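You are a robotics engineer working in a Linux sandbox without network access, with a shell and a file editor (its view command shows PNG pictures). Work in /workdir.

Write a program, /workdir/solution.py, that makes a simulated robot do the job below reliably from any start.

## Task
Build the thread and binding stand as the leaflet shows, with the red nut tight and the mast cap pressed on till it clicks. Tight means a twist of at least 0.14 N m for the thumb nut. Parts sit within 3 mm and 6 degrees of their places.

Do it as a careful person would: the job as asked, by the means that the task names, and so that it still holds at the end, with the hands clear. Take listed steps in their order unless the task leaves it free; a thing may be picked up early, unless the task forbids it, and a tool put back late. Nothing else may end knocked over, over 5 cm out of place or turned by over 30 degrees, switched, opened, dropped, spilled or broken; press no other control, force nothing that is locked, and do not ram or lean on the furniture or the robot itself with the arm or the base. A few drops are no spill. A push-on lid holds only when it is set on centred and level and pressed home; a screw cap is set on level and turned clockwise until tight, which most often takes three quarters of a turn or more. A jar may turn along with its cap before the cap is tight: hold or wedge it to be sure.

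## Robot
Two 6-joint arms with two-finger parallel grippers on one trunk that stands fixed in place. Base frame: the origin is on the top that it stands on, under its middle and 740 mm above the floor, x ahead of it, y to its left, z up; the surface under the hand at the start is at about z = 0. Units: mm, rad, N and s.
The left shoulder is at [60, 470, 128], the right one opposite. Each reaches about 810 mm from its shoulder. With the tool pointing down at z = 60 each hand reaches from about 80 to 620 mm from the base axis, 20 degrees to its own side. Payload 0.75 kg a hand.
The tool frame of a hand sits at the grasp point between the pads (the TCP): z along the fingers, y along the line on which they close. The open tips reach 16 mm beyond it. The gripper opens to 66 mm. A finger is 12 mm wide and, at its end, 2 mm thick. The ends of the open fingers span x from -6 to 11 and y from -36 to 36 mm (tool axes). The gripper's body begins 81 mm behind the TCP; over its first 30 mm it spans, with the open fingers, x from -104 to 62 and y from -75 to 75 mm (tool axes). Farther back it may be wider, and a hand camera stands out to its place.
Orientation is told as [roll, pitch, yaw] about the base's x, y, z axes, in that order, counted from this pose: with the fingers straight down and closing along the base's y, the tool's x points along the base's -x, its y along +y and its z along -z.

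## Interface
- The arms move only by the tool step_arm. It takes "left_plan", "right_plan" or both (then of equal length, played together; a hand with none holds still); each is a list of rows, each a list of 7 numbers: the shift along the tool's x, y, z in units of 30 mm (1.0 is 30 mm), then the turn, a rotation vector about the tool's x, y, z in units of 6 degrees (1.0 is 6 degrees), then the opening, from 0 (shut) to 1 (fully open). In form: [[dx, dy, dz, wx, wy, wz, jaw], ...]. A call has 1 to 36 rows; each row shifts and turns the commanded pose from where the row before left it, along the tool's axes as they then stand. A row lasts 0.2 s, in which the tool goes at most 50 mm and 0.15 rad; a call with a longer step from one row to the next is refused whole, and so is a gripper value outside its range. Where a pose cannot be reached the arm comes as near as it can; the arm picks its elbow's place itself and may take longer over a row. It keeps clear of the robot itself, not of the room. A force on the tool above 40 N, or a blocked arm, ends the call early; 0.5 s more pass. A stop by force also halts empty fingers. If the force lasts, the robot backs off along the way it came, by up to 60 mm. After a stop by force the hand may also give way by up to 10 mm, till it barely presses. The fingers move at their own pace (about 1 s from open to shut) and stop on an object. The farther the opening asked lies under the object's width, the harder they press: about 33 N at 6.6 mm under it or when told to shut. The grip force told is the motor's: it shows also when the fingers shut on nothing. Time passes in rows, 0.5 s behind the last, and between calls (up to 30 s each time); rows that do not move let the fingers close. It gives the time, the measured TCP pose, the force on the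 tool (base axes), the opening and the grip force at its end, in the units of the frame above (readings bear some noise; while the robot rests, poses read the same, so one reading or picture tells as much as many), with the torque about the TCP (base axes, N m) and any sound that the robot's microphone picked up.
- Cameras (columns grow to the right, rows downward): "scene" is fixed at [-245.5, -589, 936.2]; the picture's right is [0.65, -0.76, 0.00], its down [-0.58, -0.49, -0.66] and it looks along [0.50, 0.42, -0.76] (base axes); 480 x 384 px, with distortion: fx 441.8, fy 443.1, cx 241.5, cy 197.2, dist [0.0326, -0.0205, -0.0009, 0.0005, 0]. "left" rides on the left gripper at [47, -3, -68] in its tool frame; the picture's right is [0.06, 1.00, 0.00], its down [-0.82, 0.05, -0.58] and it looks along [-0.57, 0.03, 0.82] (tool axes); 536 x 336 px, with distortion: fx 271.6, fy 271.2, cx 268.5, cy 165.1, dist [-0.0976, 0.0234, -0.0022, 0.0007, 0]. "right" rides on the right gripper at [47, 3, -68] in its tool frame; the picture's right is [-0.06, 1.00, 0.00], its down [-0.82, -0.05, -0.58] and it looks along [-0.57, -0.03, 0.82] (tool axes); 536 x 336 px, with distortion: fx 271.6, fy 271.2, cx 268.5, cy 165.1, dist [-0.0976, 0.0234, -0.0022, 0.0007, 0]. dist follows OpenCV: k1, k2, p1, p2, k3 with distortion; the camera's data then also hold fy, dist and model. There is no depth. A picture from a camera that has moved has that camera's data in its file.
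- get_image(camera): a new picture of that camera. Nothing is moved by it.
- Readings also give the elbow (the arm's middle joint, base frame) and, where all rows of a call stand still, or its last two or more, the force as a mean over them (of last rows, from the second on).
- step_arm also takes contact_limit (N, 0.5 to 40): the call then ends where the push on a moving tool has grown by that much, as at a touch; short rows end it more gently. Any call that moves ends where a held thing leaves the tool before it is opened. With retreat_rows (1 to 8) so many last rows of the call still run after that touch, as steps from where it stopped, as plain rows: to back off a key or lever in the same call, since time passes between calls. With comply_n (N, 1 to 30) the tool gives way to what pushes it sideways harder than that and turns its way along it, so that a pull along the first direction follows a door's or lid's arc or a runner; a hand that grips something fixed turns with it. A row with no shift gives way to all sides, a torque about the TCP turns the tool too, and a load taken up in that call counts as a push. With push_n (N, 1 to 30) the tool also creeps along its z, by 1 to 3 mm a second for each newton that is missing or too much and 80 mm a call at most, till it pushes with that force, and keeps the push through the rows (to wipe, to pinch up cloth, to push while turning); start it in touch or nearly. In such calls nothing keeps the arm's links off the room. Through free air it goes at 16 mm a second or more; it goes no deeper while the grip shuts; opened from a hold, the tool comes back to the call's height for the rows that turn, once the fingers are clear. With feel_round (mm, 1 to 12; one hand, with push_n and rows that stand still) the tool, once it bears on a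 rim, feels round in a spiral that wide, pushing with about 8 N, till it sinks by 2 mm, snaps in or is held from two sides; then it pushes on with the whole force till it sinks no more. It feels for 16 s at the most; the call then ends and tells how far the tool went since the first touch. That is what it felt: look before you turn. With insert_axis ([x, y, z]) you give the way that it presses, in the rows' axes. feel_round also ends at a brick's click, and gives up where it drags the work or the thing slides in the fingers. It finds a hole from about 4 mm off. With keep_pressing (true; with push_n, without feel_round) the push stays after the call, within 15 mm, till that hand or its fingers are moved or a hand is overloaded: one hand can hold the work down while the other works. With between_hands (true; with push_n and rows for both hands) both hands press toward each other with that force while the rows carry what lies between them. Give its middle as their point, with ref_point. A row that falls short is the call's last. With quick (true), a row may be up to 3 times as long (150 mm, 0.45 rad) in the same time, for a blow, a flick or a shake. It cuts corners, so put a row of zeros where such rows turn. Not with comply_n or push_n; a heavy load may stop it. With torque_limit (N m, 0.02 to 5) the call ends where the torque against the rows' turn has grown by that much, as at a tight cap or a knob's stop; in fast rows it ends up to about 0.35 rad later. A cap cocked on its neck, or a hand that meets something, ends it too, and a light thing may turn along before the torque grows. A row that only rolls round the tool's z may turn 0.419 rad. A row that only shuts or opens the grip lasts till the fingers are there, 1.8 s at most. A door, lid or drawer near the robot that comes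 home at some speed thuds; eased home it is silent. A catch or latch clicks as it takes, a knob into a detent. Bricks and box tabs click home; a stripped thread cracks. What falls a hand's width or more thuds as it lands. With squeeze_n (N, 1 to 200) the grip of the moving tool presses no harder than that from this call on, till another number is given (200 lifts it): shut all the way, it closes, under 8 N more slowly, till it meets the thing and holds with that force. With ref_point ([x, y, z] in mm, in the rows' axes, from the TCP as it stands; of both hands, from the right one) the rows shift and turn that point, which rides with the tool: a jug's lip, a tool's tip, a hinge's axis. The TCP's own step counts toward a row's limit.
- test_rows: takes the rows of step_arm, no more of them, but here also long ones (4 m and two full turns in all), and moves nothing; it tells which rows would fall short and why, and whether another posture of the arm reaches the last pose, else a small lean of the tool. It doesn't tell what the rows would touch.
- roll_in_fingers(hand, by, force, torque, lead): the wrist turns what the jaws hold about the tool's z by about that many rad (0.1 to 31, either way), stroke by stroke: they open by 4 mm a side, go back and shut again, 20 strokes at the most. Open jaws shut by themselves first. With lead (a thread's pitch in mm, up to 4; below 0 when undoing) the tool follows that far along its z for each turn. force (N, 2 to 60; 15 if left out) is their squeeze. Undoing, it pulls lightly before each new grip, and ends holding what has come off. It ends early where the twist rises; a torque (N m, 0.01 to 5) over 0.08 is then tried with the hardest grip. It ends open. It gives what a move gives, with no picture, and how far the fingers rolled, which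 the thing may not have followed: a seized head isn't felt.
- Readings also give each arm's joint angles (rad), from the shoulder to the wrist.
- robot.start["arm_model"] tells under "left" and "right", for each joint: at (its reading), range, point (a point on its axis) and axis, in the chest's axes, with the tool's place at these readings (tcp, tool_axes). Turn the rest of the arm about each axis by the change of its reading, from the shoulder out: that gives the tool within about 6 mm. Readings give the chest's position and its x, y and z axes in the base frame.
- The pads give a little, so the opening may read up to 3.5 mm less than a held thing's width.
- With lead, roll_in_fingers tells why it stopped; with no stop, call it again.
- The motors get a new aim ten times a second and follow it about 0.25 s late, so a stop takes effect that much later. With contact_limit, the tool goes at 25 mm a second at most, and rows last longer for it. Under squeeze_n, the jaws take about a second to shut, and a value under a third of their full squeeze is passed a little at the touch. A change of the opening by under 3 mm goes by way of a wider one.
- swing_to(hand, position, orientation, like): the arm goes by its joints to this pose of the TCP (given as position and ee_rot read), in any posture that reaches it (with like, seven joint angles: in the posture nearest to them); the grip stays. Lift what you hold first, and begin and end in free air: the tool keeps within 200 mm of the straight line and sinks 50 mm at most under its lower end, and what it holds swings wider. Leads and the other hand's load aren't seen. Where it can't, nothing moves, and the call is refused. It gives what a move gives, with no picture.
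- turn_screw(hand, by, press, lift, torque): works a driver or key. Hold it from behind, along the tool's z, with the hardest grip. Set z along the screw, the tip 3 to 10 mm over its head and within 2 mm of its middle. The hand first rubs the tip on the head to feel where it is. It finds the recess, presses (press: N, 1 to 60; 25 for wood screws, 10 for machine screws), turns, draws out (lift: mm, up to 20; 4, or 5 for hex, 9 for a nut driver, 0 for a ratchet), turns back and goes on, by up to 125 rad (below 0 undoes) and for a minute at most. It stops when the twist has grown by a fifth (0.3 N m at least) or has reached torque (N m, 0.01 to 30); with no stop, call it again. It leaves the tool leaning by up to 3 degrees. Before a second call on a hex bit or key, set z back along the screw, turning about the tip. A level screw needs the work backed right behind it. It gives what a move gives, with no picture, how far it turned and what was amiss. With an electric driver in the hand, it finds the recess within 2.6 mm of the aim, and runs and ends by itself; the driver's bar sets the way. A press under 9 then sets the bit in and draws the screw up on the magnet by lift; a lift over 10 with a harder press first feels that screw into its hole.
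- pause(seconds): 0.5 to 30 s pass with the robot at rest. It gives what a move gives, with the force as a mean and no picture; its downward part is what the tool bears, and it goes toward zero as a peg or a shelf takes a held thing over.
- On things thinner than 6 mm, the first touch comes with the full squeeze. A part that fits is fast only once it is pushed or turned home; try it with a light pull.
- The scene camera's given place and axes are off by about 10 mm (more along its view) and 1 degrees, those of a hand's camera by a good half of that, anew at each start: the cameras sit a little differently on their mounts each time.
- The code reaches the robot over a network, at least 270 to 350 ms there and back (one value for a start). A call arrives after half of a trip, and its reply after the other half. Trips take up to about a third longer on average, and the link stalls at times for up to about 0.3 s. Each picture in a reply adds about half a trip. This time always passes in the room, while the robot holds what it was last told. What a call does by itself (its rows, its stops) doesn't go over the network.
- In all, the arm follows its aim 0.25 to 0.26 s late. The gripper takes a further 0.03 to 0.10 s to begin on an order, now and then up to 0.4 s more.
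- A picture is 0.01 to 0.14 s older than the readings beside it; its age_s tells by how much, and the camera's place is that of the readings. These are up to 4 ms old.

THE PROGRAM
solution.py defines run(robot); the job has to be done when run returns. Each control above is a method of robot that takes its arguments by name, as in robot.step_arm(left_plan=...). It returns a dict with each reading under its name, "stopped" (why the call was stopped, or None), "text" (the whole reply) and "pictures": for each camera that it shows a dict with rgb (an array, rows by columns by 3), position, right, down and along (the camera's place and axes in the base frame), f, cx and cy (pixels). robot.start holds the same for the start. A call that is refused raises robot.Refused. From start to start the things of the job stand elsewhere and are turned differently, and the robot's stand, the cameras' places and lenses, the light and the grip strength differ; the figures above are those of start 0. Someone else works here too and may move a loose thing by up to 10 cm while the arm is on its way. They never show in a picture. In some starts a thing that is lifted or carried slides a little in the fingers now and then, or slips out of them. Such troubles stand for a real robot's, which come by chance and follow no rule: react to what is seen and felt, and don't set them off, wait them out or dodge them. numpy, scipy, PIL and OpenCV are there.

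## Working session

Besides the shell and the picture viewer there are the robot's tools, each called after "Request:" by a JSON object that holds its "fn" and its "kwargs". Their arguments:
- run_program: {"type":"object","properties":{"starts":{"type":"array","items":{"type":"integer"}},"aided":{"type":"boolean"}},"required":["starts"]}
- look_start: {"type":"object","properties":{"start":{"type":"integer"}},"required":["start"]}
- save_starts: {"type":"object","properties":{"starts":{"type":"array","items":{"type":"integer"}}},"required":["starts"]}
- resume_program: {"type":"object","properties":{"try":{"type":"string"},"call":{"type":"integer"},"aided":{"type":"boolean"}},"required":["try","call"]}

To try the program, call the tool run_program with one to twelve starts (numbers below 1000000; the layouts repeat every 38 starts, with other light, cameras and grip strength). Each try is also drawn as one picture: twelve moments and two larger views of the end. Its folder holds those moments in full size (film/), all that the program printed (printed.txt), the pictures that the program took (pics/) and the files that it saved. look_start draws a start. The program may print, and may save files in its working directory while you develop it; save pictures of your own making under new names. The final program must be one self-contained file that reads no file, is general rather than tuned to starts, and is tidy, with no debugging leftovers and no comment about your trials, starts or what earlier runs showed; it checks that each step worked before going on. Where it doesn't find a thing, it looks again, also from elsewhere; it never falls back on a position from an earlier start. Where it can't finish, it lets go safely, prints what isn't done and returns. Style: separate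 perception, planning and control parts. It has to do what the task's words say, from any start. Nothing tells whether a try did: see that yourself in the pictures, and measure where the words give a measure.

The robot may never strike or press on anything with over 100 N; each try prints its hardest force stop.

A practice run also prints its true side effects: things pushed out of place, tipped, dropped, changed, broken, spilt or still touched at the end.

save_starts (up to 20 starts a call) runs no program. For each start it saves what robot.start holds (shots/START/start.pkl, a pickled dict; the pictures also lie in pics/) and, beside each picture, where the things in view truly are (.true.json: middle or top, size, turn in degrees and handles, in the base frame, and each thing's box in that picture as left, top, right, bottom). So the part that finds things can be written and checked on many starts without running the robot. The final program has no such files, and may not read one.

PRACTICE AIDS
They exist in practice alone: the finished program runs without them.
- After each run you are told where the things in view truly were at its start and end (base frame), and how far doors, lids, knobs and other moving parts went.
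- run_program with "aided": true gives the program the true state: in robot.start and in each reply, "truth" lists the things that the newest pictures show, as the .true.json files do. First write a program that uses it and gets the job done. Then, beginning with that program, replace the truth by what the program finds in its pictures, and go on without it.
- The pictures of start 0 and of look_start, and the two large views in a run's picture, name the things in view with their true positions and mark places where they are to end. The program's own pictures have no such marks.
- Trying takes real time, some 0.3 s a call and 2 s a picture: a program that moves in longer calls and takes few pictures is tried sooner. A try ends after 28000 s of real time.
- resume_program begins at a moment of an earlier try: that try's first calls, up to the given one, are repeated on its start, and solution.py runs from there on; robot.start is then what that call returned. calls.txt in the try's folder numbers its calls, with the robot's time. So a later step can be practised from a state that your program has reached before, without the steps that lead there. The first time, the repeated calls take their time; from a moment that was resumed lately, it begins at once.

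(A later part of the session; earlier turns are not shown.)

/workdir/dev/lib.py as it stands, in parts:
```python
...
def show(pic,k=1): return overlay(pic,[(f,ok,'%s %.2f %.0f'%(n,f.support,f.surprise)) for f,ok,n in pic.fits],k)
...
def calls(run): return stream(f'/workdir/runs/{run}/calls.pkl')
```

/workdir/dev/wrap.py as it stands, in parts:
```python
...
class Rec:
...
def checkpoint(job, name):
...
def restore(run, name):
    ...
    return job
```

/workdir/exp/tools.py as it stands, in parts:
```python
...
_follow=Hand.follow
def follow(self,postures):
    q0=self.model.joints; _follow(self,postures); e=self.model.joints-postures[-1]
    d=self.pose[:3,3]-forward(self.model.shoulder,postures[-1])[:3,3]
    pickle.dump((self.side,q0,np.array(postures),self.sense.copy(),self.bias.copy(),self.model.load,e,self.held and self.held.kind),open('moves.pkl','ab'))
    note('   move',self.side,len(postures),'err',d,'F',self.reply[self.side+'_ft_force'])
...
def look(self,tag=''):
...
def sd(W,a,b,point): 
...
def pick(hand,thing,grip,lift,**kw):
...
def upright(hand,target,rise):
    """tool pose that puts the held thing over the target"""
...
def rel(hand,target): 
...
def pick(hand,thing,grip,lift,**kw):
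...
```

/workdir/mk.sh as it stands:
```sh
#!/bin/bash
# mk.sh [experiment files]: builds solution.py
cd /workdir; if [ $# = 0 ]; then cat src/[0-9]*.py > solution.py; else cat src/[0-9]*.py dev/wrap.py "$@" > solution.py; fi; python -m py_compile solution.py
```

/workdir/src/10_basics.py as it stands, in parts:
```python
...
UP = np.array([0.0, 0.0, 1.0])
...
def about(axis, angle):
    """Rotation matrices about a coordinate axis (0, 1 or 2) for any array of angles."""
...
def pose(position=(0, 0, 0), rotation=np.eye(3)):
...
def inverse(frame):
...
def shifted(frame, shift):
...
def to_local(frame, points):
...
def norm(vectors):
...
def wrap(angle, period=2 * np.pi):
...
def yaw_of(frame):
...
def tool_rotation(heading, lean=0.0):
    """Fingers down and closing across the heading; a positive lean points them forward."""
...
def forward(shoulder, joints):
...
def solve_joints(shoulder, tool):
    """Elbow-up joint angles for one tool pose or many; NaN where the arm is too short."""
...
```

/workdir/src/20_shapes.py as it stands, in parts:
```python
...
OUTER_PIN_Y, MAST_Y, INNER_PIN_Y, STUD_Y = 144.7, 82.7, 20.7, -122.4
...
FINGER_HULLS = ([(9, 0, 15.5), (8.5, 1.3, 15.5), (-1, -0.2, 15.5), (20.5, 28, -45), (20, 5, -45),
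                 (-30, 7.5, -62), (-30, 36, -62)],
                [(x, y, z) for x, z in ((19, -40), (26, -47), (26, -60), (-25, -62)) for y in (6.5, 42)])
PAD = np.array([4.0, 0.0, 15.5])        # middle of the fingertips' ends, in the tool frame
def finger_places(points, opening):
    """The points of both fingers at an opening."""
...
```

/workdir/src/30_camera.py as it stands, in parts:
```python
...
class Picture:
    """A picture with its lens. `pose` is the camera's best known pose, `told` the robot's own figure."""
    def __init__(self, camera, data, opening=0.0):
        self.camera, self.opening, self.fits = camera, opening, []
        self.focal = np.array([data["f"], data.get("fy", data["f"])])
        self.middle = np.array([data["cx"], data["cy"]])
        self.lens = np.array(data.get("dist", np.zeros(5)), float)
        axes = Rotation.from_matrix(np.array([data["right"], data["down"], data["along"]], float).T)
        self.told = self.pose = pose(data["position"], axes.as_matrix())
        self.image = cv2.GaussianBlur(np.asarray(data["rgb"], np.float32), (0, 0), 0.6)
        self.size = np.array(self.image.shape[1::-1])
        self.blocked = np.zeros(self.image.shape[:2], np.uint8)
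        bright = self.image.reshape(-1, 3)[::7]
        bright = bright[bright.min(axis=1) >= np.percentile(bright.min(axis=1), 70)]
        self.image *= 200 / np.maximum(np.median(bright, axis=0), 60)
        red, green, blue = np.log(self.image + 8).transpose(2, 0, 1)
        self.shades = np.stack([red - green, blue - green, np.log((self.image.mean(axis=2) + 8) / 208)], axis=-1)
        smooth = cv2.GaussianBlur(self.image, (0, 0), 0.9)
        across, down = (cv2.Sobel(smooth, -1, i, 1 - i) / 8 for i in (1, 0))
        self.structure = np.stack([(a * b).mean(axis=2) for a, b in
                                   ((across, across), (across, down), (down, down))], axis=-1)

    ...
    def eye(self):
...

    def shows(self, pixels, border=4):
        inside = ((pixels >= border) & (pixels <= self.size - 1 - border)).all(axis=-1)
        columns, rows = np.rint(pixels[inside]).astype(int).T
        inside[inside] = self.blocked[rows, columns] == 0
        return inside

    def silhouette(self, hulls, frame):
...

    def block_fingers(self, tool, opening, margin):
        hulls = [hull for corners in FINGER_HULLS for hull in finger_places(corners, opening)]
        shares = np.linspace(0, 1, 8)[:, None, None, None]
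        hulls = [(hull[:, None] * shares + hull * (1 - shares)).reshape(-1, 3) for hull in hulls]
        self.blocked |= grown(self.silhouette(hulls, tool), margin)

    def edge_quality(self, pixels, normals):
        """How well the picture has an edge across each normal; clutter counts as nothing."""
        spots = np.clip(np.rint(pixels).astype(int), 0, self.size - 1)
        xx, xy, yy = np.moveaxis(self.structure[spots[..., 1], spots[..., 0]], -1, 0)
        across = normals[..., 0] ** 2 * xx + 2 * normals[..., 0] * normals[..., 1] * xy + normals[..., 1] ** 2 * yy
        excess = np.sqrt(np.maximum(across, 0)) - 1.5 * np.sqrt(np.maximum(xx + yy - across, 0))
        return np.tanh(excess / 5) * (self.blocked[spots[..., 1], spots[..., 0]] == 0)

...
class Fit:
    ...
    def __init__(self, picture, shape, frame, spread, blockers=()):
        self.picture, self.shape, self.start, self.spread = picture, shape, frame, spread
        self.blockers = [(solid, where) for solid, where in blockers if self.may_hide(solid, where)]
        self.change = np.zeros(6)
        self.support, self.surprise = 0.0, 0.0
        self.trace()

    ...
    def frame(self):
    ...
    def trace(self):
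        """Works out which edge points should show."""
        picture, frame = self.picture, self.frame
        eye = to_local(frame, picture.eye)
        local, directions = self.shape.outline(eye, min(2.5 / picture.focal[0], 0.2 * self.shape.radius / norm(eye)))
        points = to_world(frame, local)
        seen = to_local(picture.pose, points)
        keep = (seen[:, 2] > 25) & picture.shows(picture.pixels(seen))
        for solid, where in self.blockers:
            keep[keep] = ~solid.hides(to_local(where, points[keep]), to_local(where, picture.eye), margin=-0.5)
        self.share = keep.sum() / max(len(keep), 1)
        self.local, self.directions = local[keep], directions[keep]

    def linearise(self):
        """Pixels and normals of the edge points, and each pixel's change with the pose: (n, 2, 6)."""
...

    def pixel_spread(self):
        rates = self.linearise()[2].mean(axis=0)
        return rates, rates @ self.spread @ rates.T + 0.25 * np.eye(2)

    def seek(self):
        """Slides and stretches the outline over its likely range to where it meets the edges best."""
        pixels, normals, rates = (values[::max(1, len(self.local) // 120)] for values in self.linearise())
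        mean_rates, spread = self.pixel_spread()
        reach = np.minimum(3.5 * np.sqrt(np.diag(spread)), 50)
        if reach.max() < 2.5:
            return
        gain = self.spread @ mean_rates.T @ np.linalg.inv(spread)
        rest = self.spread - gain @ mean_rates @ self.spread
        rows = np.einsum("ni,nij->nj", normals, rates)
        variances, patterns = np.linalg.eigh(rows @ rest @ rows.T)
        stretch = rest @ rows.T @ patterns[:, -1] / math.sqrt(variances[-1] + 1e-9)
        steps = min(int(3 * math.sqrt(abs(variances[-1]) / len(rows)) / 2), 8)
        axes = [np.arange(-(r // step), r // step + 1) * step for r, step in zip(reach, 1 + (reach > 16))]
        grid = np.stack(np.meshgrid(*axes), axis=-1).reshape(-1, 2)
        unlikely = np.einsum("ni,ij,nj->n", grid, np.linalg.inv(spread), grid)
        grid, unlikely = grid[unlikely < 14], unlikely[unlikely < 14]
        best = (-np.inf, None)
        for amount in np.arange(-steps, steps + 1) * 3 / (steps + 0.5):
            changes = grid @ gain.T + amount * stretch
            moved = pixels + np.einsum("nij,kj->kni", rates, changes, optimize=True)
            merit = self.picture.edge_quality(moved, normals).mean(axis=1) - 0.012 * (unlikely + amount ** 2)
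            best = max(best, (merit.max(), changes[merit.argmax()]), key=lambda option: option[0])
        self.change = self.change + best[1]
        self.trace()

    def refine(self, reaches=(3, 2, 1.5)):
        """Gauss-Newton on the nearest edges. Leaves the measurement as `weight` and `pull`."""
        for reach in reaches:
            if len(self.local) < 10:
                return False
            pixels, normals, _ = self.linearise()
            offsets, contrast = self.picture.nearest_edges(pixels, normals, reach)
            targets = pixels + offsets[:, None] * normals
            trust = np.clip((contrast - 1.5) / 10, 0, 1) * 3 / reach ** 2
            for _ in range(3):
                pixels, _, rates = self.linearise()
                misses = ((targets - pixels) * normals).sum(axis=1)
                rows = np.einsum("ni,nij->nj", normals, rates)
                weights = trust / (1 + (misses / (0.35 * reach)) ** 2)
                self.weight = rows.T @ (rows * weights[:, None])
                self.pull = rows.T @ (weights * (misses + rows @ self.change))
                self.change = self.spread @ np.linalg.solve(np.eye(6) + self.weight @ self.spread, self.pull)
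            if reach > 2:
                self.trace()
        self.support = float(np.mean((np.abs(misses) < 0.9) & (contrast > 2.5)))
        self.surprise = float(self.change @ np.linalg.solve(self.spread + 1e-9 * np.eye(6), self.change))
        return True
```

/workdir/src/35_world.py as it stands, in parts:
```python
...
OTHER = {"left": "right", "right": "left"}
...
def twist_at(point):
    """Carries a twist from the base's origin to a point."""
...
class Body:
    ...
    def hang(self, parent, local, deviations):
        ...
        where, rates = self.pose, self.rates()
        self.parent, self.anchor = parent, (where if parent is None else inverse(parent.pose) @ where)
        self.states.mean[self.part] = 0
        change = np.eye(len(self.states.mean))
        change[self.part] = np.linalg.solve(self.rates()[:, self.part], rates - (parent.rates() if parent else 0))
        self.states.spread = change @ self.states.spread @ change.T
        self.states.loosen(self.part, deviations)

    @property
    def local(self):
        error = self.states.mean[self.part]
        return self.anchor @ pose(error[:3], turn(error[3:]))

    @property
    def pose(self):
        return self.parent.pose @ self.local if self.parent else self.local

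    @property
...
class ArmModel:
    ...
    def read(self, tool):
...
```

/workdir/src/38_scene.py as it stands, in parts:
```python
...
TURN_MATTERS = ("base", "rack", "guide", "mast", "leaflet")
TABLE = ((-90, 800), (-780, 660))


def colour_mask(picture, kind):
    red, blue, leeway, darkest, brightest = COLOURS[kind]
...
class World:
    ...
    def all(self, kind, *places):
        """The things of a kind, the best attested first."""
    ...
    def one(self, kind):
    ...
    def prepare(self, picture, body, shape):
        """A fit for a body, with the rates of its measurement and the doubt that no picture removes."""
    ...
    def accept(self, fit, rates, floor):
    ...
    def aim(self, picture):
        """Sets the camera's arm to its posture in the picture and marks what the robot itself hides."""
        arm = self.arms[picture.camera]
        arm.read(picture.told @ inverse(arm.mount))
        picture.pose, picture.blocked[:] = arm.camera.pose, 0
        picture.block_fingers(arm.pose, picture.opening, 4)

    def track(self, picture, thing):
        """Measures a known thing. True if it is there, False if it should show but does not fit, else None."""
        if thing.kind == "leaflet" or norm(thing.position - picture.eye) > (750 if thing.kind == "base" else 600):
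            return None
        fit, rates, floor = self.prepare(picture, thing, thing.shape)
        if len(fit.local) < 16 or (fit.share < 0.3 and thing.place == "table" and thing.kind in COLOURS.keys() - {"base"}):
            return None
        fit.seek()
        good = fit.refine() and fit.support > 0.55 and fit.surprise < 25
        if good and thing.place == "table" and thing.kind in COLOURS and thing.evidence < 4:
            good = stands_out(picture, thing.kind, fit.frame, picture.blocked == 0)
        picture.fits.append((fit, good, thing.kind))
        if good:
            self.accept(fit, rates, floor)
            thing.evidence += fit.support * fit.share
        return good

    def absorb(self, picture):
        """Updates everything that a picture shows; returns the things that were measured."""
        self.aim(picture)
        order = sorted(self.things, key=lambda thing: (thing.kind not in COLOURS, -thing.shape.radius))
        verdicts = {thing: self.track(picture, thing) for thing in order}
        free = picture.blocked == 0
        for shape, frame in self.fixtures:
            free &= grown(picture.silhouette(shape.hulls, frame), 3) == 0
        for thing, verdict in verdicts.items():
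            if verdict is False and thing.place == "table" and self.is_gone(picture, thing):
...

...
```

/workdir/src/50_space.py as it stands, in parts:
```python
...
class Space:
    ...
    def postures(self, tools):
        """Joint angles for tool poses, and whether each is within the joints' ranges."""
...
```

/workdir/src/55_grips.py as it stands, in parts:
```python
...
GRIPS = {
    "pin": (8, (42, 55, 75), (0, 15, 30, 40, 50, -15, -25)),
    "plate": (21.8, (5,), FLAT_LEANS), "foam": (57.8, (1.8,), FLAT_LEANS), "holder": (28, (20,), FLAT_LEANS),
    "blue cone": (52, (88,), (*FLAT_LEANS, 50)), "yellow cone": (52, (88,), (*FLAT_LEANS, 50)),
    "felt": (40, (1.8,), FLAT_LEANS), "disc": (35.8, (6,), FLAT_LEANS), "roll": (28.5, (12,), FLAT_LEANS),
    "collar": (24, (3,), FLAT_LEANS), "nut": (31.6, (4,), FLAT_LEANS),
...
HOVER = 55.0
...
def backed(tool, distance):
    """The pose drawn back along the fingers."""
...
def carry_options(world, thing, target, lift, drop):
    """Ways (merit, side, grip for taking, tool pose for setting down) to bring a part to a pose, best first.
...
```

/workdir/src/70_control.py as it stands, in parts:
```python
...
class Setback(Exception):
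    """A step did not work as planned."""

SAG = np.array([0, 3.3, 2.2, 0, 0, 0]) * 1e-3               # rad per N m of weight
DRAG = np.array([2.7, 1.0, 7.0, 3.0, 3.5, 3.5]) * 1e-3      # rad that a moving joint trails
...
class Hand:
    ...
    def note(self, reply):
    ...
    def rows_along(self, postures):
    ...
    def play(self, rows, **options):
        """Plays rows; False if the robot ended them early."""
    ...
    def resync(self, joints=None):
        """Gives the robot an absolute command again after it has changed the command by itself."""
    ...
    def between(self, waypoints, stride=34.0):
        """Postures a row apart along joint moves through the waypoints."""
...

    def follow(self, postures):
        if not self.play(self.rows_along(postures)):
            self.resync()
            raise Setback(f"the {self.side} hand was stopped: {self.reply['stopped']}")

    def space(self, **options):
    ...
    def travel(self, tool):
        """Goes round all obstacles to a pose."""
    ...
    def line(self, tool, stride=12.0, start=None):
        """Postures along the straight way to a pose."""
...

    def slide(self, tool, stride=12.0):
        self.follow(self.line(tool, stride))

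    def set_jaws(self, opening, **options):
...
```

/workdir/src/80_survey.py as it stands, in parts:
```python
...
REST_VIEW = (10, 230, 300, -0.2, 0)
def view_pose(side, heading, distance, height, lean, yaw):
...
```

```bash
cd /workdir; cat > exp/e4.py <<'EOF'
def run(robot):
    robot=Rec(robot); job=restore('010_start0','survey'); W=job.world; base=W.one('base'); rng=np.random.default_rng(0)
    for side,goal in (('left',pose((290,96,135),tool_rotation(-1.0,0))),('right',pose((290,-170,135),tool_rotation(1.0,0.3)))):
        h=job.hands[side]; h.travel(goal); q=solve_joints(h.model.shoulder,goal)
        down=solve_joints(h.model.shoulder,shifted(goal,-UP))-q; note(side,'down',down*1e3)
        for name,up,wig,rows in (('slow',10,.012,6),('fast',10,.012,2),('long',20,.025,4),('vert',10,0,4)):
            E=[];F=[]
            for k in range(7):
                q1=solve_joints(h.model.shoulder,shifted(goal,rng.normal(0,1,3)*(1,1,0))); 
                q0=q1-up*down; d=np.where(np.abs(down)>3e-4,np.sign(down),1); q0=np.where(np.abs(q1-q0)<wig,q1-d*wig,q0)
                _follow(h,np.linspace(h.model.joints,q0,3)[1:]); _follow(h,np.linspace(q0,q1,rows+1)[1:]); e=h.model.joints-q1
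                E.append(np.r_[e*1e3,to_local(forward(h.model.shoulder,q1),h.pose[:3,3])]); qa=h.model.joints; Ta=h.pose
                _follow(h,np.linspace(q1,q1+4*down,3)[1:]); F.append(to_local(Ta,h.pose[:3,3]))
            E=np.array(E);F=np.array(F); note(name,'mean',E.mean(0),'sd',E.std(0),'then',F.mean(0),F.std(0))
        h.travel(view_pose(h.side,*REST_VIEW))
EOF
./mk.sh exp/tools.py exp/e4.py
```

```text
(no output)
```

Request:
{"fn": "resume_program", "kwargs": {"try": "010_start0", "call": 41}}

```text
start 0: the program ran to its end; ended at 334 s after 172 calls; force stops 0; side effects: none; picture: runs/014_start0/film.png
truly, at the start (base frame, mm): spool pin middle [405.0, 90.0, 56.0], turned -90.0 degrees; cone plate middle [97.0, 271.0, 8.0], turned -28.0 degrees; foam ring middle [257.0, 233.0, 5.0], turned 45.0 degrees; cone holder middle [455.0, -18.0, 21.0], turned -1.0 degrees; blue thread cone middle [193.0, 402.0, 60.0], turned -123.0 degrees; spool pin middle [405.0, 42.0, 56.0], turned -90.0 degrees; cone plate middle [384.0, 232.0, 8.0], turned -84.0 degrees; foam ring middle [142.0, -346.0, 5.0], turned -144.0 degrees; cone holder middle [180.0, -156.0, 21.0], turned 46.0 degrees; yellow thread cone middle [412.0, 426.0, 60.0], turned 166.0 degrees; felt brake ring middle [396.0, -587.0, 4.0], turned -97.0 degrees; reel disc middle [290.0, -339.0, 8.0], turned -173.0 degrees; reel disc middle [447.0, -414.0, 8.0], turned 89.0 degrees; small binding roll middle [283.0, -488.0, 11.0], turned -80.0 degrees; brass collar middle [399.0, -286.0, 6.0], turned 160.0 degrees; square mast middle [405.0, 138.0, 129.0], turned -90.0 degrees
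truly, at the end (base frame, mm): spool pin middle [405.0, 90.0, 56.0], turned -90.0 degrees; cone plate middle [97.0, 271.0, 8.0], turned -28.0 degrees; foam ring middle [257.0, 233.0, 5.0], turned 45.0 degrees; cone holder middle [455.0, -18.0, 21.0], turned -1.0 degrees; blue thread cone middle [193.0, 402.0, 60.0], turned -123.0 degrees; spool pin middle [405.0, 42.0, 56.0], turned -90.0 degrees; cone plate middle [384.0, 232.0, 8.0], turned -84.0 degrees; foam ring middle [142.0, -346.0, 5.0], turned -144.0 degrees; cone holder middle [180.0, -156.0, 21.0], turned 46.0 degrees; yellow thread cone middle [412.0, 426.0, 60.0], turned 166.0 degrees; felt brake ring middle [396.0, -587.0, 4.0], turned -97.0 degrees; reel disc middle [290.0, -339.0, 8.0], turned -173.0 degrees; reel disc middle [447.0, -414.0, 8.0], turned 89.0 degrees; small binding roll middle [283.0, -488.0, 11.0], turned -80.0 degrees; brass collar middle [399.0, -286.0, 6.0], turned 160.0 degrees; square mast middle [405.0, 138.0, 129.0], turned -90.0 degrees
```

```bash
cd /workdir; grep -v '   move' runs/014_start0/trace.txt | cut -c1-230
```

```text
42 left down [ 0.    0.72  2.33  0.   -3.05  0.  ]
63 slow mean [ 0.14 -4.03  2.31 -2.47 -1.69  0.79  0.3  -0.42 -1.1 ] sd [1.17 3.23 5.26 1.93 3.97 3.06 0.77 0.58 0.51] then [-0.15  0.43  4.06] [0.97 0.32 0.66]
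84 fast mean [-0.11 -3.72  0.67 -2.44  2.91  1.9   0.79 -0.51 -1.44] sd [1.86 4.69 5.61 1.58 3.17 3.52 1.08 0.67 0.98] then [-0.06  0.18  4.75] [0.8  0.41 0.82]
105 long mean [-1.72 -3.48  1.24  0.3  -0.05 -0.02  0.35 -0.69 -1.17] sd [2.23 1.56 2.49 1.69 1.95 2.01 0.31 0.75 0.51] then [0.21 0.36 3.92] [0.51 0.2  0.7 ]
126 vert mean [ 0.9  -4.72  3.62 -0.27 -0.17  0.28  0.94  0.37 -1.01] sd [1.48 1.86 2.87 1.19 3.44 2.84 0.33 0.68 0.93] then [-0.08 -0.14  4.44] [0.57 0.52 0.58]
128 right down [ 0.    1.17  2.22  0.11 -3.38 -0.18]
149 slow mean [ 2.25  1.75 -0.66 -3.94 -1.05  4.91 -0.27  0.19  0.51] sd [1.38 1.35 1.01 1.22 1.71 2.98 0.39 0.49 0.31] then [0.67 0.33 3.35] [0.21 0.35 0.4 ]
170 fast mean [ 3.45  2.24  0.24 -4.35 -3.11  7.89 -0.31  0.55  0.92] sd [2.79 2.44 3.21 3.19 2.31 4.2  0.86 0.92 0.59] then [0.83 0.02 3.63] [0.42 0.49 0.58]
191 long mean [ 3.18  2.27  1.61 -3.18 -5.69  6.19 -0.31  0.61  1.25] sd [2.88 2.94 2.53 3.96 2.99 3.71 0.57 0.58 0.75] then [1.01 0.37 3.52] [0.81 0.46 0.85]
212 vert mean [ 1.88 -1.1   3.46 -1.86 -6.13  4.49 -0.04  0.38  0.44] sd [2.63 2.46 2.66 1.74 2.47 3.44 0.54 0.77 0.54] then [ 1.03 -0.06  4.05] [0.69 0.05 0.59]
```

```bash
cd /workdir; python - <<'EOF'
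p='/workdir/src/70_control.py'; s=open(p).read()
s=s.replace('''    def follow(self, postures):
        if not self.play(self.rows_along(postures)):
            self.resync()
            raise Setback(f"the {self.side} hand was stopped: {self.reply['stopped']}")
''','''    def follow(self, postures, free=True):
        """Moves through true postures. A move through free air teaches how far the joints trail."""
        start = self.model.joints
        if not self.play(self.rows_along(postures)):
            self.resync()
            raise Setback(f"the {self.side} hand was stopped: {self.reply['stopped']}")
        if free:
            miss = np.clip(self.model.joints - postures[-1], -0.02, 0.02)
            self.bias += np.where(np.abs(postures[-1] - start) > 0.004, 0.5, 0.2) * miss
''')
s=s.replace('''    def slide(self, tool, stride=12.0):
        self.follow(self.line(tool, stride))''','''    def slide(self, tool, stride=12.0, free=True):
        self.follow(self.line(tool, stride), free)''')
s=s.replace("SAG = np.array([0, 3.3, 2.2, 0, 0, 0]) * 1e-3 ","SAG = np.array([0, 3.0, 2.6, 20, 10, 0]) * 1e-3")
open(p,'w').write(s)
p='/workdir/exp/tools.py'; s=open(p).read()
s=s.replace("def follow(self,postures):","def follow(self,postures,free=True):").replace("_follow(self,postures);","b=self.bias.copy(); _follow(self,postures,free);").replace("self.bias.copy(),self.model.load,e,self.held and self.held.kind)","b,self.model.load,e,free and (self.held.kind if self.held else 'none'))")
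s+='''
def spiral(h,goal,radius,turns,per=6):
    a=np.arange(1,turns*per+1)*2*np.pi/per; rr=radius*np.minimum(1,a/a[-1]*1.3); rr[-1]=0
    rows=[]; c0=h.command
    for x,y in zip(rr*np.cos(a),rr*np.sin(a)):
        T=shifted(c0,(x,y,0)); st=inverse(h.command)@T; rows.append([*(st[:3,3]/30).tolist(),0,0,0,h.jaw]); h.command=T
    h.play(rows)
def trials(h,y,entry,n,wide,rng,dither=6):
    W=h.world; base=W.one('base'); seat=base.pose@pose((0,y,entry)); goal=upright(h,seat,0)
    for k in range(n):
        d=np.r_[rng.uniform(-wide,wide,2),0]
        h.slide(shifted(goal,d+12*UP),6,False); h.slide(shifted(goal,d+2*UP),4); a=rel(h,seat)
        h.slide(shifted(goal,d-7*UP),3,False); b=rel(h,seat); f=h.reply[h.side+'_ft_force'][2]; c=b
        if b[2]>-3 and dither: spiral(h,goal,dither,3); c=rel(h,seat)
        note('TRIAL',a[:3],b[:3],f,c[:3],'IN' if b[2]<-3 else 'DITHER' if c[2]<-3 else 'no')
        if k%6==5: h.slide(shifted(goal,12*UP),6,False); h.look(); note('local',h.held.local[:3,3])
    h.slide(shifted(goal,12*UP),6,False)
def peck(h,y,entry,seat_z,rng):
    W=h.world; base=W.one('base'); seat=base.pose@pose((0,y,entry)); goal=upright(h,seat,0)
    for k in range(25):
        d=np.r_[rng.normal(0,.3*k**.5,2),0]
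        h.slide(shifted(goal,d+12*UP),6,False); h.slide(shifted(goal,d+2*UP),4)
        h.slide(shifted(goal,d-7*UP),3,False); b=rel(h,seat); c=b
        if b[2]>-3: spiral(h,goal,6,3); c=rel(h,seat)
        note('PECK',b[:3],c[:3])
        if c[2]<-3: break
    else: raise Setback('no hole')
    h.slide(shifted(h.pose,(seat_z-entry-c[2]-5)*UP),5,False); note('down',rel(h,base.pose@pose((0,y,seat_z))),h.reply[h.side+'_ft_force'])
def over(job,thing,y,entry,seat_z,lift=25,only=None):
    W=job.world; base=W.one('base'); note('=====',thing.kind); seat=lambda: base.pose@pose((0,y,entry))
    m,side,grip,tool,*_=[o for o in carry_options(W,thing,base.pose@pose((0,y,seat_z)),lift+10,entry-seat_z+25) if not only or only(o)][0]; h=job.hands[side]; note(side,_)
    o=job.hands[OTHER[side]]
    if norm(o.pose[:3,3]-view_pose(o.side,*REST_VIEW)[:3,3])>30: o.travel(view_pose(o.side,*REST_VIEW))
    pick(h,thing,grip,lift)
    h.travel(shifted(tool,(entry-seat_z+25)*UP)); h.look(); note('rel',rel(h,seat()))
    h.slide(upright(h,seat(),10),5); h.look(); note('rel',rel(h,seat()),sd(W,thing,base,thing.position))
    return h
def release(h,y,z):
    W=h.world; base=W.one('base'); thing=h.held
    h.set_jaws(GRIPS[thing.kind][0]+12); T=pose((0,y,z),about(2,yaw_of(inverse(base.pose)@thing.pose))); thing.hang(base,T,[.3,.3,.5,.01,.01,.01]); h.held=None; thing.place='stand'
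    h.slide(backed(h.pose,HOVER+10)); h.look(); note('placed',thing.kind,thing.local[:3,3],thing.local[:2,2]*57)
'''
open(p,'w').write(s)
EOF
cat > exp/e5.py <<'EOF'
def run(robot):
    robot=Rec(robot); job=restore('010_start0','survey'); W=job.world; base=W.one('base'); rng=np.random.default_rng(0)
    h=over(job,min(W.all('pin','rack'),key=lambda t:t.local[1,3]),OUTER_PIN_Y,32,15,35)
    trials(h,OUTER_PIN_Y,32,24,1.8,rng); peck(h,OUTER_PIN_Y,32,15,rng); release(h,OUTER_PIN_Y,15); checkpoint(job,'pin0')
    h=over(job,W.all('plate','table')[0],OUTER_PIN_Y,115,32)
    trials(h,OUTER_PIN_Y,115,24,1.8,rng); peck(h,OUTER_PIN_Y,115,32,rng); release(h,OUTER_PIN_Y,32); checkpoint(job,'plate0')
EOF
./mk.sh exp/tools.py exp/e5.py
```

```text
(no output)
```

Request:
{"fn": "resume_program", "kwargs": {"try": "010_start0", "call": 41}}

```text
start 0: the program ran to its end; ended at 445 s after 202 calls; force stops 0; side effects: none; picture: runs/015_start0/film.png
truly, at the start (base frame, mm): spool pin middle [405.0, 90.0, 56.0], turned -90.0 degrees; cone plate middle [97.0, 271.0, 8.0], turned -28.0 degrees; foam ring middle [257.0, 233.0, 5.0], turned 45.0 degrees; cone holder middle [455.0, -18.0, 21.0], turned -1.0 degrees; blue thread cone middle [193.0, 402.0, 60.0], turned -123.0 degrees; spool pin middle [405.0, 42.0, 56.0], turned -90.0 degrees; cone plate middle [384.0, 232.0, 8.0], turned -84.0 degrees; foam ring middle [142.0, -346.0, 5.0], turned -144.0 degrees; cone holder middle [180.0, -156.0, 21.0], turned 46.0 degrees; yellow thread cone middle [412.0, 426.0, 60.0], turned 166.0 degrees; felt brake ring middle [396.0, -587.0, 4.0], turned -97.0 degrees; reel disc middle [290.0, -339.0, 8.0], turned -173.0 degrees; reel disc middle [447.0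, -414.0, 8.0], turned 89.0 degrees; small binding roll middle [283.0, -488.0, 11.0], turned -80.0 degrees; brass collar middle [399.0, -286.0, 6.0], turned 160.0 degrees; square mast middle [405.0, 138.0, 129.0], turned -90.0 degrees
truly, at the end (base frame, mm): spool pin middle [405.0, 90.0, 56.0], turned -90.0 degrees; cone plate middle [97.0, 271.0, 8.0], turned -28.0 degrees; foam ring middle [257.0, 233.0, 5.0], turned 45.0 degrees; cone holder middle [455.0, -18.0, 21.0], turned -1.0 degrees; blue thread cone middle [193.0, 402.0, 60.0], turned -123.0 degrees; spool pin middle [288.0, 61.0, 19.0], turned 52.0 degrees; cone plate middle [290.0, 96.0, 41.0], turned -113.0 degrees; foam ring middle [142.0, -346.0, 5.0], turned -144.0 degrees; cone holder middle [180.0, -156.0, 21.0], turned 46.0 degrees; yellow thread cone middle [412.0, 426.0, 60.0], turned 166.0 degrees; felt brake ring middle [396.0, -587.0, 4.0], turned -97.0 degrees; reel disc middle [290.0, -339.0, 8.0], turned -173.0 degrees; reel disc middle [447.0, -414.0, 8.0], turned 89.0 degrees; small binding roll middle [283.0, -488.0, 11.0], turned -80.0 degrees; brass collar middle [399.0, -286.0, 6.0], turned 160.0 degrees; square mast middle [405.0, 138.0, 129.0], turned -90.0 degrees
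```

```bash
cd /workdir; grep -v '   move\|look' runs/015_start0/trace.txt | cut -c1-230
```

```text
41 ===== pin
41 left [55, np.float64(0.0)]
46 tool in part, vs grip [-0.72  1.59  2.39] [0.37 0.42 0.38 0.18 0.16 0.15]
47 opening 6.8 width 8 force 32.9
47 local [ 3.07 -0.07 64.72] [-0.51 -0.21  0.09]
49 local [ 3.38 -0.3  64.76] [-0.35  0.21  0.12] 6.8
51 rel [-0.74 -2.57 31.05  0.22  0.03]
53 rel [-0.67 -1.31  9.75  0.13 -0.  ] [0.21 0.24 0.35 0.25 0.17 0.46]
57 TRIAL [ 1.6  -0.76  0.94] [ 3.74 -4.67  0.65] 15.5 [ 3.88 -5.88 -1.65] no
61 TRIAL [-2.44 -1.42  1.63] [-0.44 -4.67 -1.97] 11.6 [ 0.46 -5.94 -3.38] DITHER
64 TRIAL [0.98 0.67 2.2 ] [ 1.91 -0.57 -3.59] 10.2 [ 1.91 -0.57 -3.59] IN
67 TRIAL [0.04 0.6  2.14] [ 1.04 -0.63 -3.86] 7.7 [ 1.04 -0.63 -3.86] IN
70 TRIAL [0.06 1.55 2.79] [ 0.58  1.09 -5.11] 6.2 [ 0.58  1.09 -5.11] IN
73 TRIAL [ 0.92 -0.64  0.71] [ 1.94 -2.82 -4.49] 8.1 [ 1.94 -2.82 -4.49] IN
75 local [ 3.52 -0.25 64.78]
78 TRIAL [ 1.78 -2.2   1.4 ] [ 1.79 -2.81 -5.48] 7.4 [ 1.79 -2.81 -5.48] IN
81 TRIAL [ 0.75 -1.71  2.71] [ 0.18 -1.07 -6.67] 1.8 [ 0.18 -1.07 -6.67] IN
84 TRIAL [ 1.96 -0.61  2.39] [ 1.3   0.63 -6.89] 2.5 [ 1.3   0.63 -6.89] IN
87 TRIAL [-2.08 -0.68  1.66] [-1.44 -0.98 -7.43] 2.8 [-1.44 -0.98 -7.43] IN
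90 TRIAL [-1.3  -1.22  1.69] [-3.   -0.88 -6.79] 2.5 [-3.   -0.88 -6.79] IN
93 TRIAL [0.82 0.19 1.84] [ 0.61  1.22 -7.25] 2.5 [ 0.61  1.22 -7.25] IN
95 local [ 3.52 -0.25 64.77]
98 TRIAL [-1.05 -0.7   2.53] [-0.12  0.46 -6.36] 4.4 [-0.12  0.46 -6.36] IN
101 TRIAL [2.87 2.26 2.7 ] [ 1.46  2.37 -7.59] 2.8 [ 1.46  2.37 -7.59] IN
104 TRIAL [0.2  0.53 2.04] [ 0.57 -0.01 -6.85] 3.3 [ 0.57 -0.01 -6.85] IN
107 TRIAL [ 0.56 -0.59  2.88] [ 0.47 -0.65 -7.61] 3.3 [ 0.47 -0.65 -7.61] IN
110 TRIAL [-0.96  0.34  2.72] [-1.65  0.45 -8.17] 1.7 [-1.65  0.45 -8.17] IN
113 TRIAL [ 0.09 -0.7   1.14] [ 0.35  0.05 -7.46] 0.7 [ 0.35  0.05 -7.46] IN
115 local [ 3.53 -0.25 64.75]
118 TRIAL [0.74 2.01 3.56] [ 0.3   1.78 -7.03] 3.7 [ 0.3   1.78 -7.03] IN
121 TRIAL [ 0.91 -0.4  -0.2 ] [ 1.02 -0.41 -5.19] 3.0 [ 1.02 -0.41 -5.19] IN
124 TRIAL [ 0.51 -0.36  2.04] [ 0.19 -1.63 -6.26] 2.7 [ 0.19 -1.63 -6.26] IN
127 TRIAL [ 0.14 -0.34  1.47] [ 0.67 -0.16 -7.63] 2.6 [ 0.67 -0.16 -7.63] IN
130 TRIAL [1.35 1.49 2.1 ] [-0.76  2.1  -8.39] 0.5 [-0.76  2.1  -8.39] IN
133 TRIAL [-1.53 -0.38  1.43] [-2.49  0.96 -7.17] 2.7 [-2.49  0.96 -7.17] IN
135 local [ 3.53 -0.25 64.74]
139 PECK [-0.39  0.76 -6.01] [-0.39  0.76 -6.01]
140 down [-0.79  1.55 -3.38  0.25 -0.44] [-0.7, 1.5, 5.2]
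143 placed pin [  0.  144.7  15. ] [0. 0.]
143 CHECKPOINT pin0 cpu 10.883
143 ===== plate
143 left [5, np.float64(0.0)]
148 tool in part, vs grip [-0.46 -0.5   0.29] [0.34 0.29 0.38 0.09 0.1  0.27]
149 opening 20.7 width 21.8 force 32.8
149 local [ 4.   -0.   19.39] [0.1  0.22 0.28]
151 local [ 4.46 -0.01 19.38] [-0.18 -0.28  0.3 ] 20.7
153 rel [-2.39 -3.08 24.34 -0.05 -0.12]
155 rel [-0.63 -0.93  9.51 -0.08 -0.09] [0.21 0.19 0.28 0.12 0.13 0.51]
158 TRIAL [ 2.77 -0.05  2.66] [ 1.81 -0.23 -7.63] 2.3 [ 1.81 -0.23 -7.63] IN
161 TRIAL [ 3.11 -0.97  2.28] [ 1.02 -1.06 -7.08] 2.9 [ 1.02 -1.06 -7.08] IN
164 TRIAL [-1.31 -1.23  2.64] [-0.22 -2.52 -7.26] 3.0 [-0.22 -2.52 -7.26] IN
167 TRIAL [ 0.62  1.68 -0.22] [ 0.72  1.53 -5.72] 3.1 [ 0.72  1.53 -5.72] IN
170 TRIAL [-0.11 -1.21  1.98] [-1.01 -2.44 -7.7 ] 2.3 [-1.01 -2.44 -7.7 ] IN
173 TRIAL [-0.72 -1.09  4.3 ] [ 0.73 -1.71 -7.69] 4.0 [ 0.73 -1.71 -7.69] IN
175 local [ 4.57 -0.   19.19]
178 TRIAL [-0.67  0.27  2.14] [-0.82  0.48 -7.34] 3.0 [-0.82  0.48 -7.34] IN
181 TRIAL [-1.16  1.22  1.19] [-1.01 -0.49 -8.02] 2.5 [-1.01 -0.49 -8.02] IN
184 TRIAL [-1.17  0.81  0.9 ] [-0.78  1.63 -6.89] 3.5 [-0.78  1.63 -6.89] IN
187 TRIAL [-0.15 -1.89  1.92] [ 0.11 -1.85 -8.69] 3.0 [ 0.11 -1.85 -8.69] IN
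190 TRIAL [-0.39  1.65  2.74] [-0.4   1.48 -6.66] 3.8 [-0.4   1.48 -6.66] IN
193 TRIAL [0.35 2.27 2.34] [ 0.25  2.19 -6.86] 2.8 [ 0.25  2.19 -6.86] IN
195 local [ 4.58 -0.   19.17]
198 TRIAL [ 0.72 -0.81  0.79] [ 0.58  0.09 -8.61] 2.2 [ 0.58  0.09 -8.61] IN
201 TRIAL [0.37 1.92 2.62] [ 0.7   1.84 -7.16] 3.1 [ 0.7   1.84 -7.16] IN
204 TRIAL [ 2.75 -0.49  4.64] [ 2.23  0.64 -7.03] 3.6 [ 2.23  0.64 -7.03] IN
207 TRIAL [ 1.22 -0.52  2.97] [ 0.01  0.19 -7.2 ] 2.9 [ 0.01  0.19 -7.2 ] IN
210 TRIAL [0.27 0.81 1.2 ] [ 0.17  1.66 -7.59] 3.2 [ 0.17  1.66 -7.59] IN
213 TRIAL [-0.09  1.89  2.23] [-0.58  1.61 -7.87] 3.7 [-0.58  1.61 -7.87] IN
215 local [ 4.59  0.   19.16]
218 TRIAL [0.28 2.1  0.68] [ 1.24  1.45 -7.19] 2.8 [ 1.24  1.45 -7.19] IN
221 TRIAL [-0.92  0.24  3.57] [-1.61  0.7  -7.5 ] 3.7 [-1.61  0.7  -7.5 ] IN
224 TRIAL [1.84 2.76 1.76] [ 0.47  2.41 -8.52] 1.4 [ 0.47  2.41 -8.52] IN
227 TRIAL [-2.52 -0.41  4.5 ] [-1.79  2.05 -8.07] 3.7 [-1.79  2.05 -8.07] IN
230 TRIAL [2.03 2.39 2.26] [ 2.58  1.81 -7.83] 3.3 [ 2.58  1.81 -7.83] IN
233 TRIAL [-0.81  1.57  1.67] [-2.51  1.84 -8.88] 2.0 [-2.51  1.84 -8.88] IN
235 local [ 4.59  0.01 19.15]
239 PECK [ 0.03  0.59 -7.59] [ 0.03  0.59 -7.59]
240 down [ 0.57 -0.46  1.11 -0.01  0.22] [-1.1, 0.9, 18.9]
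243 placed plate [  0.01 143.93  32.61] [-0.08  0.54]
243 CHECKPOINT plate0 cpu 20.785
```

```bash
cd /workdir; grep 'look' runs/015_start0/trace.txt | cut -c1-150 | head -14;  python - <<'EOF'
import cv2,numpy as np
ims=[cv2.imread(f'runs/015_start0/o_{n:03d}.png')[0:620,410:660] for n in(49,53,75,95,115,143)]
cv2.imwrite('v/a.png',np.hstack(ims))
EOF
```

```text
43    look left ['base', 'holder', 'nut', 'rack', 'pin'] failed []
45    look left ['base', 'holder', 'nut', 'rack', 'pin'] failed []
49    look left ['base', 'rack', 'pin'] failed []
51    look left ['base', 'guide', 'cap', 'mast', 'rack', 'pin', 'pin'] failed []
53    look left ['base', 'guide', 'cap', 'mast', 'rack', 'pin'] failed []
75    look left ['base', 'guide', 'cap', 'mast', 'rack'] failed ['pin']
95    look left ['base', 'guide', 'cap', 'mast', 'rack'] failed ['pin']
115    look left ['base', 'guide', 'cap', 'mast', 'rack'] failed ['pin']
135    look left ['base', 'guide', 'cap', 'mast', 'rack'] failed ['pin']
143    look left ['base', 'guide', 'nut', 'cap', 'mast', 'rack'] failed ['pin']
145    look left ['base', 'plate'] failed []
147    look left ['base', 'plate'] failed []
151    look left ['base', 'plate'] failed []
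153    look left ['guide', 'plate', 'nut', 'collar', 'cap', 'mast', 'rack', 'pin'] failed []
```

View /workdir/v/a.png

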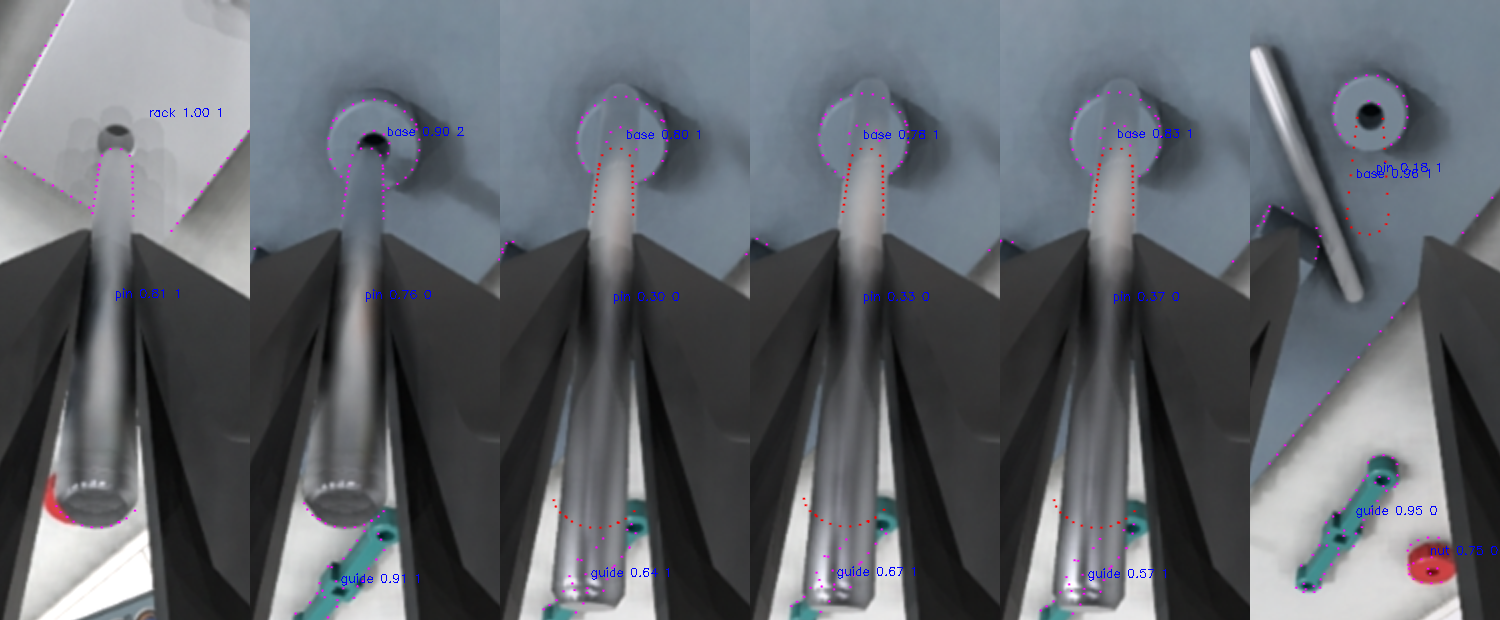

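```bash
cd /workdir; python - <<'EOF'
p='/workdir/src/30_camera.py'; s=open(p).read()
a=s.index("    def pixel_spread(self):"); b=s.index("    def refine(self")
s=s[:a]+'''    def seek(self):
        """Moves the outline in its three least certain ways to where it meets the edges best."""
        stride = max(1, len(self.local) // 120)
        pixels, normals, rates, masked = (values[::stride] for values in (*self.linearise(), ~self.between))
        variances, axes = np.linalg.eigh(self.spread)
        root = axes * np.sqrt(np.maximum(variances, 0))
        rows = np.einsum("ni,nij->nj", normals, rates)
        ways = root @ np.linalg.svd(rows @ root, full_matrices=False)[2][:3].T
        swings = np.percentile(np.abs(rows @ ways), 95, axis=0) + 1e-6
        reach = np.minimum(3.5 * swings, 50)
        if reach.max() < 2.5:
            return
        step = 1.3
        while np.prod(2 * (reach // step) + 1) > 12000:
            step *= 1.15
        grid = np.stack(np.meshgrid(*(np.arange(-count, count + 1) * step / swing
                                      for count, swing in zip(reach // step, swings))), axis=-1).reshape(-1, 3)
        grid = grid[norm(grid) < 3.7]
        moved = pixels + (grid @ (rates @ ways).reshape(-1, 3).T).reshape(len(grid), -1, 2)
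        merit = self.picture.edge_quality(moved, normals, masked).mean(axis=1) - 0.012 * norm(grid) ** 2
        self.change = self.change + ways @ grid[merit.argmax()]
        self.trace()

'''+s[b:]
s=s.replace("def edge_quality(self, pixels, normals):","def edge_quality(self, pixels, normals, masked):")
s=s.replace("* (self.blocked[spots[..., 1], spots[..., 0]] == 0)","* (self.blocked[spots[..., 1], spots[..., 0]] * masked == 0)")
s=s.replace('''    def shows(self, pixels, border=4):
        inside = ((pixels >= border) & (pixels <= self.size - 1 - border)).all(axis=-1)
        columns, rows = np.rint(pixels[inside]).astype(int).T
        inside[inside] = self.blocked[rows, columns] == 0
        return inside
''','''    def shows(self, points, masked=True, border=4):
        local = to_local(self.pose, points)
        pixels = self.pixels(local)
        inside = ((pixels >= border) & (pixels <= self.size - 1 - border)).all(axis=-1) & (local[..., 2] > 25)
        spots = np.rint(pixels * inside[..., None]).astype(int)
        return inside & (self.blocked[spots[..., 1], spots[..., 0]] * masked == 0)

    def spans_gap(self, points, directions):
        """Which edge points run across the gap between the fingers, where these cannot hide them."""
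        local = to_local(self.tool, points)
        return ((np.abs(local[:, 1]) < self.opening / 2 + 1) & (local[:, 2] < PAD[2])
                & (np.abs(directions @ self.tool[:3, 1]) > 0.4))
''')
s=s.replace("self.told = self.pose = pose(","self.told = self.pose = self.tool = pose(")
s=s.replace('''        seen = to_local(picture.pose, points)
        keep = (seen[:, 2] > 25) & picture.shows(picture.pixels(seen))
''','''        between = picture.spans_gap(points, directions @ frame[:3, :3].T)
        keep = picture.shows(points, ~between)
''')
s=s.replace("self.local, self.directions = local[keep], directions[keep]","self.local, self.directions, self.between = local[keep], directions[keep], between[keep]")
s=s.replace("self.support, self.surprise = 0.0, 0.0","self.support, self.match, self.surprise = 0.0, 0.0, 0.0")
s=s.replace("        self.surprise = float(","        self.match = float(np.mean(np.exp(-(misses / 0.8) ** 2) * np.tanh(contrast / 5)))\n        self.surprise = float(")
s=s.replace('''    def block_fingers(self, tool, opening, margin):
        hulls = [hull for corners in FINGER_HULLS for hull in finger_places(corners, opening)]''','''    def block_fingers(self, tool, margin):
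        self.tool = tool
        hulls = [hull for corners in FINGER_HULLS for hull in finger_places(corners, self.opening)]''')
open(p,'w').write(s)

p='/workdir/src/35_world.py'; s=open(p).read()
s=s.replace('''    @property
    def local(self):''','''    def shake(self, frame, deviations):
        """Allows that the body has moved by so much along and about the axes of a frame."""
        twists = twist_at(-frame[:3, 3]) @ np.kron(np.eye(2), frame[:3, :3]) * deviations
        errors = np.linalg.solve(self.rates()[:, self.part], twists)
        self.states.spread[self.part, self.part] += errors @ errors.T

    def move_to(self, frame):
        """Puts the body at a pose and leaves the doubt about it as it is."""
        self.anchor = inverse(self.parent.pose) @ frame if self.parent else frame
        self.states.mean[self.part] = 0

    @property
    def local(self):''',1)
open(p,'w').write(s)

p='/workdir/src/38_scene.py'; s=open(p).read()
s=s.replace("picture.block_fingers(arm.pose, picture.opening, 4)","picture.block_fingers(arm.pose, 4)")
s=s.replace('''    def absorb(self, picture):''','''    def track_held(self, picture, thing):
        """Measures a thing in the fingers, where it may have slid or swung about the fingertips."""
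        tips = thing.parent.pose @ pose(PAD - (0, 0, 2))
        known, spread = thing.pose, self.states.spread.copy()
        trials = []
        for swing in (None, 0, *(side * 0.15 * step for step in range(1, 6) for side in (-1, 1))):
            self.states.spread = spread.copy()
            thing.move_to(tips @ pose(rotation=about(1, swing or 0)) @ inverse(tips) @ known)
            thing.shake(tips, HELD_CREEP if swing is None else HELD_SLIDE)
            fit, rates, floor = self.prepare(picture, thing, thing.shape)
            if len(fit.local) >= 16:
                fit.seek()
                if fit.refine():
                    merit = fit.match - 0.004 * fit.surprise - (0 if swing is None else 0.04 + 0.1 * abs(swing))
                    trials.append((merit, fit, rates, floor, self.states.spread))
            if swing == 0 and (not trials or max(trial[1].support for trial in trials) > 0.7):
                break
        self.states.spread = spread
        thing.move_to(known)
        if not trials:
            return None
        _, fit, rates, floor, spread = max(trials, key=lambda trial: trial[0])
        picture.fits.append((fit, fit.support > 0.55, thing.kind))
        if fit.support > 0.55:
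            self.states.spread = spread
            thing.move_to(fit.start)
            self.accept(fit, rates, floor)
        return fit.support > 0.55

    def absorb(self, picture):''')
s=s.replace('''        fit, rates, floor = self.prepare(picture, thing, thing.shape)
        if len(fit.local) < 16 or''','''        if thing.place == "hand":
            return self.track_held(picture, thing)
        fit, rates, floor = self.prepare(picture, thing, thing.shape)
        if len(fit.local) < 16 or''')
s=s.replace('''TABLE = ((-90, 800), (-780, 660))
''','''TABLE = ((-90, 800), (-780, 660))
HELD_CREEP = np.array([0.15, 0.05, 0.15, 0.003, 0.005, 0.002])     # along and about the tool's axes
HELD_SLIDE = np.array([3.0, 0.2, 3.0, 0.02, 0.06, 0.01])
''')
open(p,'w').write(s)
EOF
cat > t.py <<'EOF'
exec(open('/workdir/dev/lib.py').read()); exec(open('/workdir/dev/wrap.py').read())
class Job0: pass
job=restore('012_start0','held'); W=job.world; h=job.hands['left']; pin=h.held
ims=[]
for run,ns in(('012_start0',(53,57,59)),('015_start0',(53,75,95))):
  for n,name,kw,r in calls(run):
    if 'left_position' in r: h.note(r)
    if n in ns:
        p=Picture('left',r['pictures']['left'],h.model.opening); t=time.time(); W.absorb(p); ims.append(show(p,2)[0:660,410:660]); print(n,pin.local[:3,3],pin.local[:2,2]*57,time.time()-t)
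cv2.imwrite('v/a.png',np.hstack(ims))
EOF
python t.py; sed -i 's/^    if len(sys.argv)>1: mont.*//' t2.py; dev/par.sh t2.py 008_start6 008_start30 008_start13 008_start2 | grep -v votes
```

```text
53 [ 4.89  0.23 67.47] [-2.89 -1.2 ] 0.5133395195007324
57 [ 4.94  0.26 67.6 ] [-3.08 -1.18] 0.4996795654296875
59 [ 2.93 -1.52 68.59] [-2.71  0.85] 0.45280981063842773
53 [-14.1   -1.64  64.85] [9.25 1.05] 1.3248167037963867
75 [ 0.08 -1.5  61.41] [-4.6   0.94] 1.3412103652954102
95 [ 1.73 -1.46 61.34] [-6.08  0.95] 0.5182323455810547
008_start30 33 [344.76  50.89] -0.3 bias [ 4.79 -1.05] max 5.4 
008_start6 34 [337.6  -96.49] 0.0 bias [-1.6   1.51] max 3.0 
008_start13 38 [343.25 103.44] -0.0 bias [3.58 1.43] max 2.2 
008_start2 39 [284.26  50.07] 0.2 bias [-5.74 -2.46] max 2.4 
```

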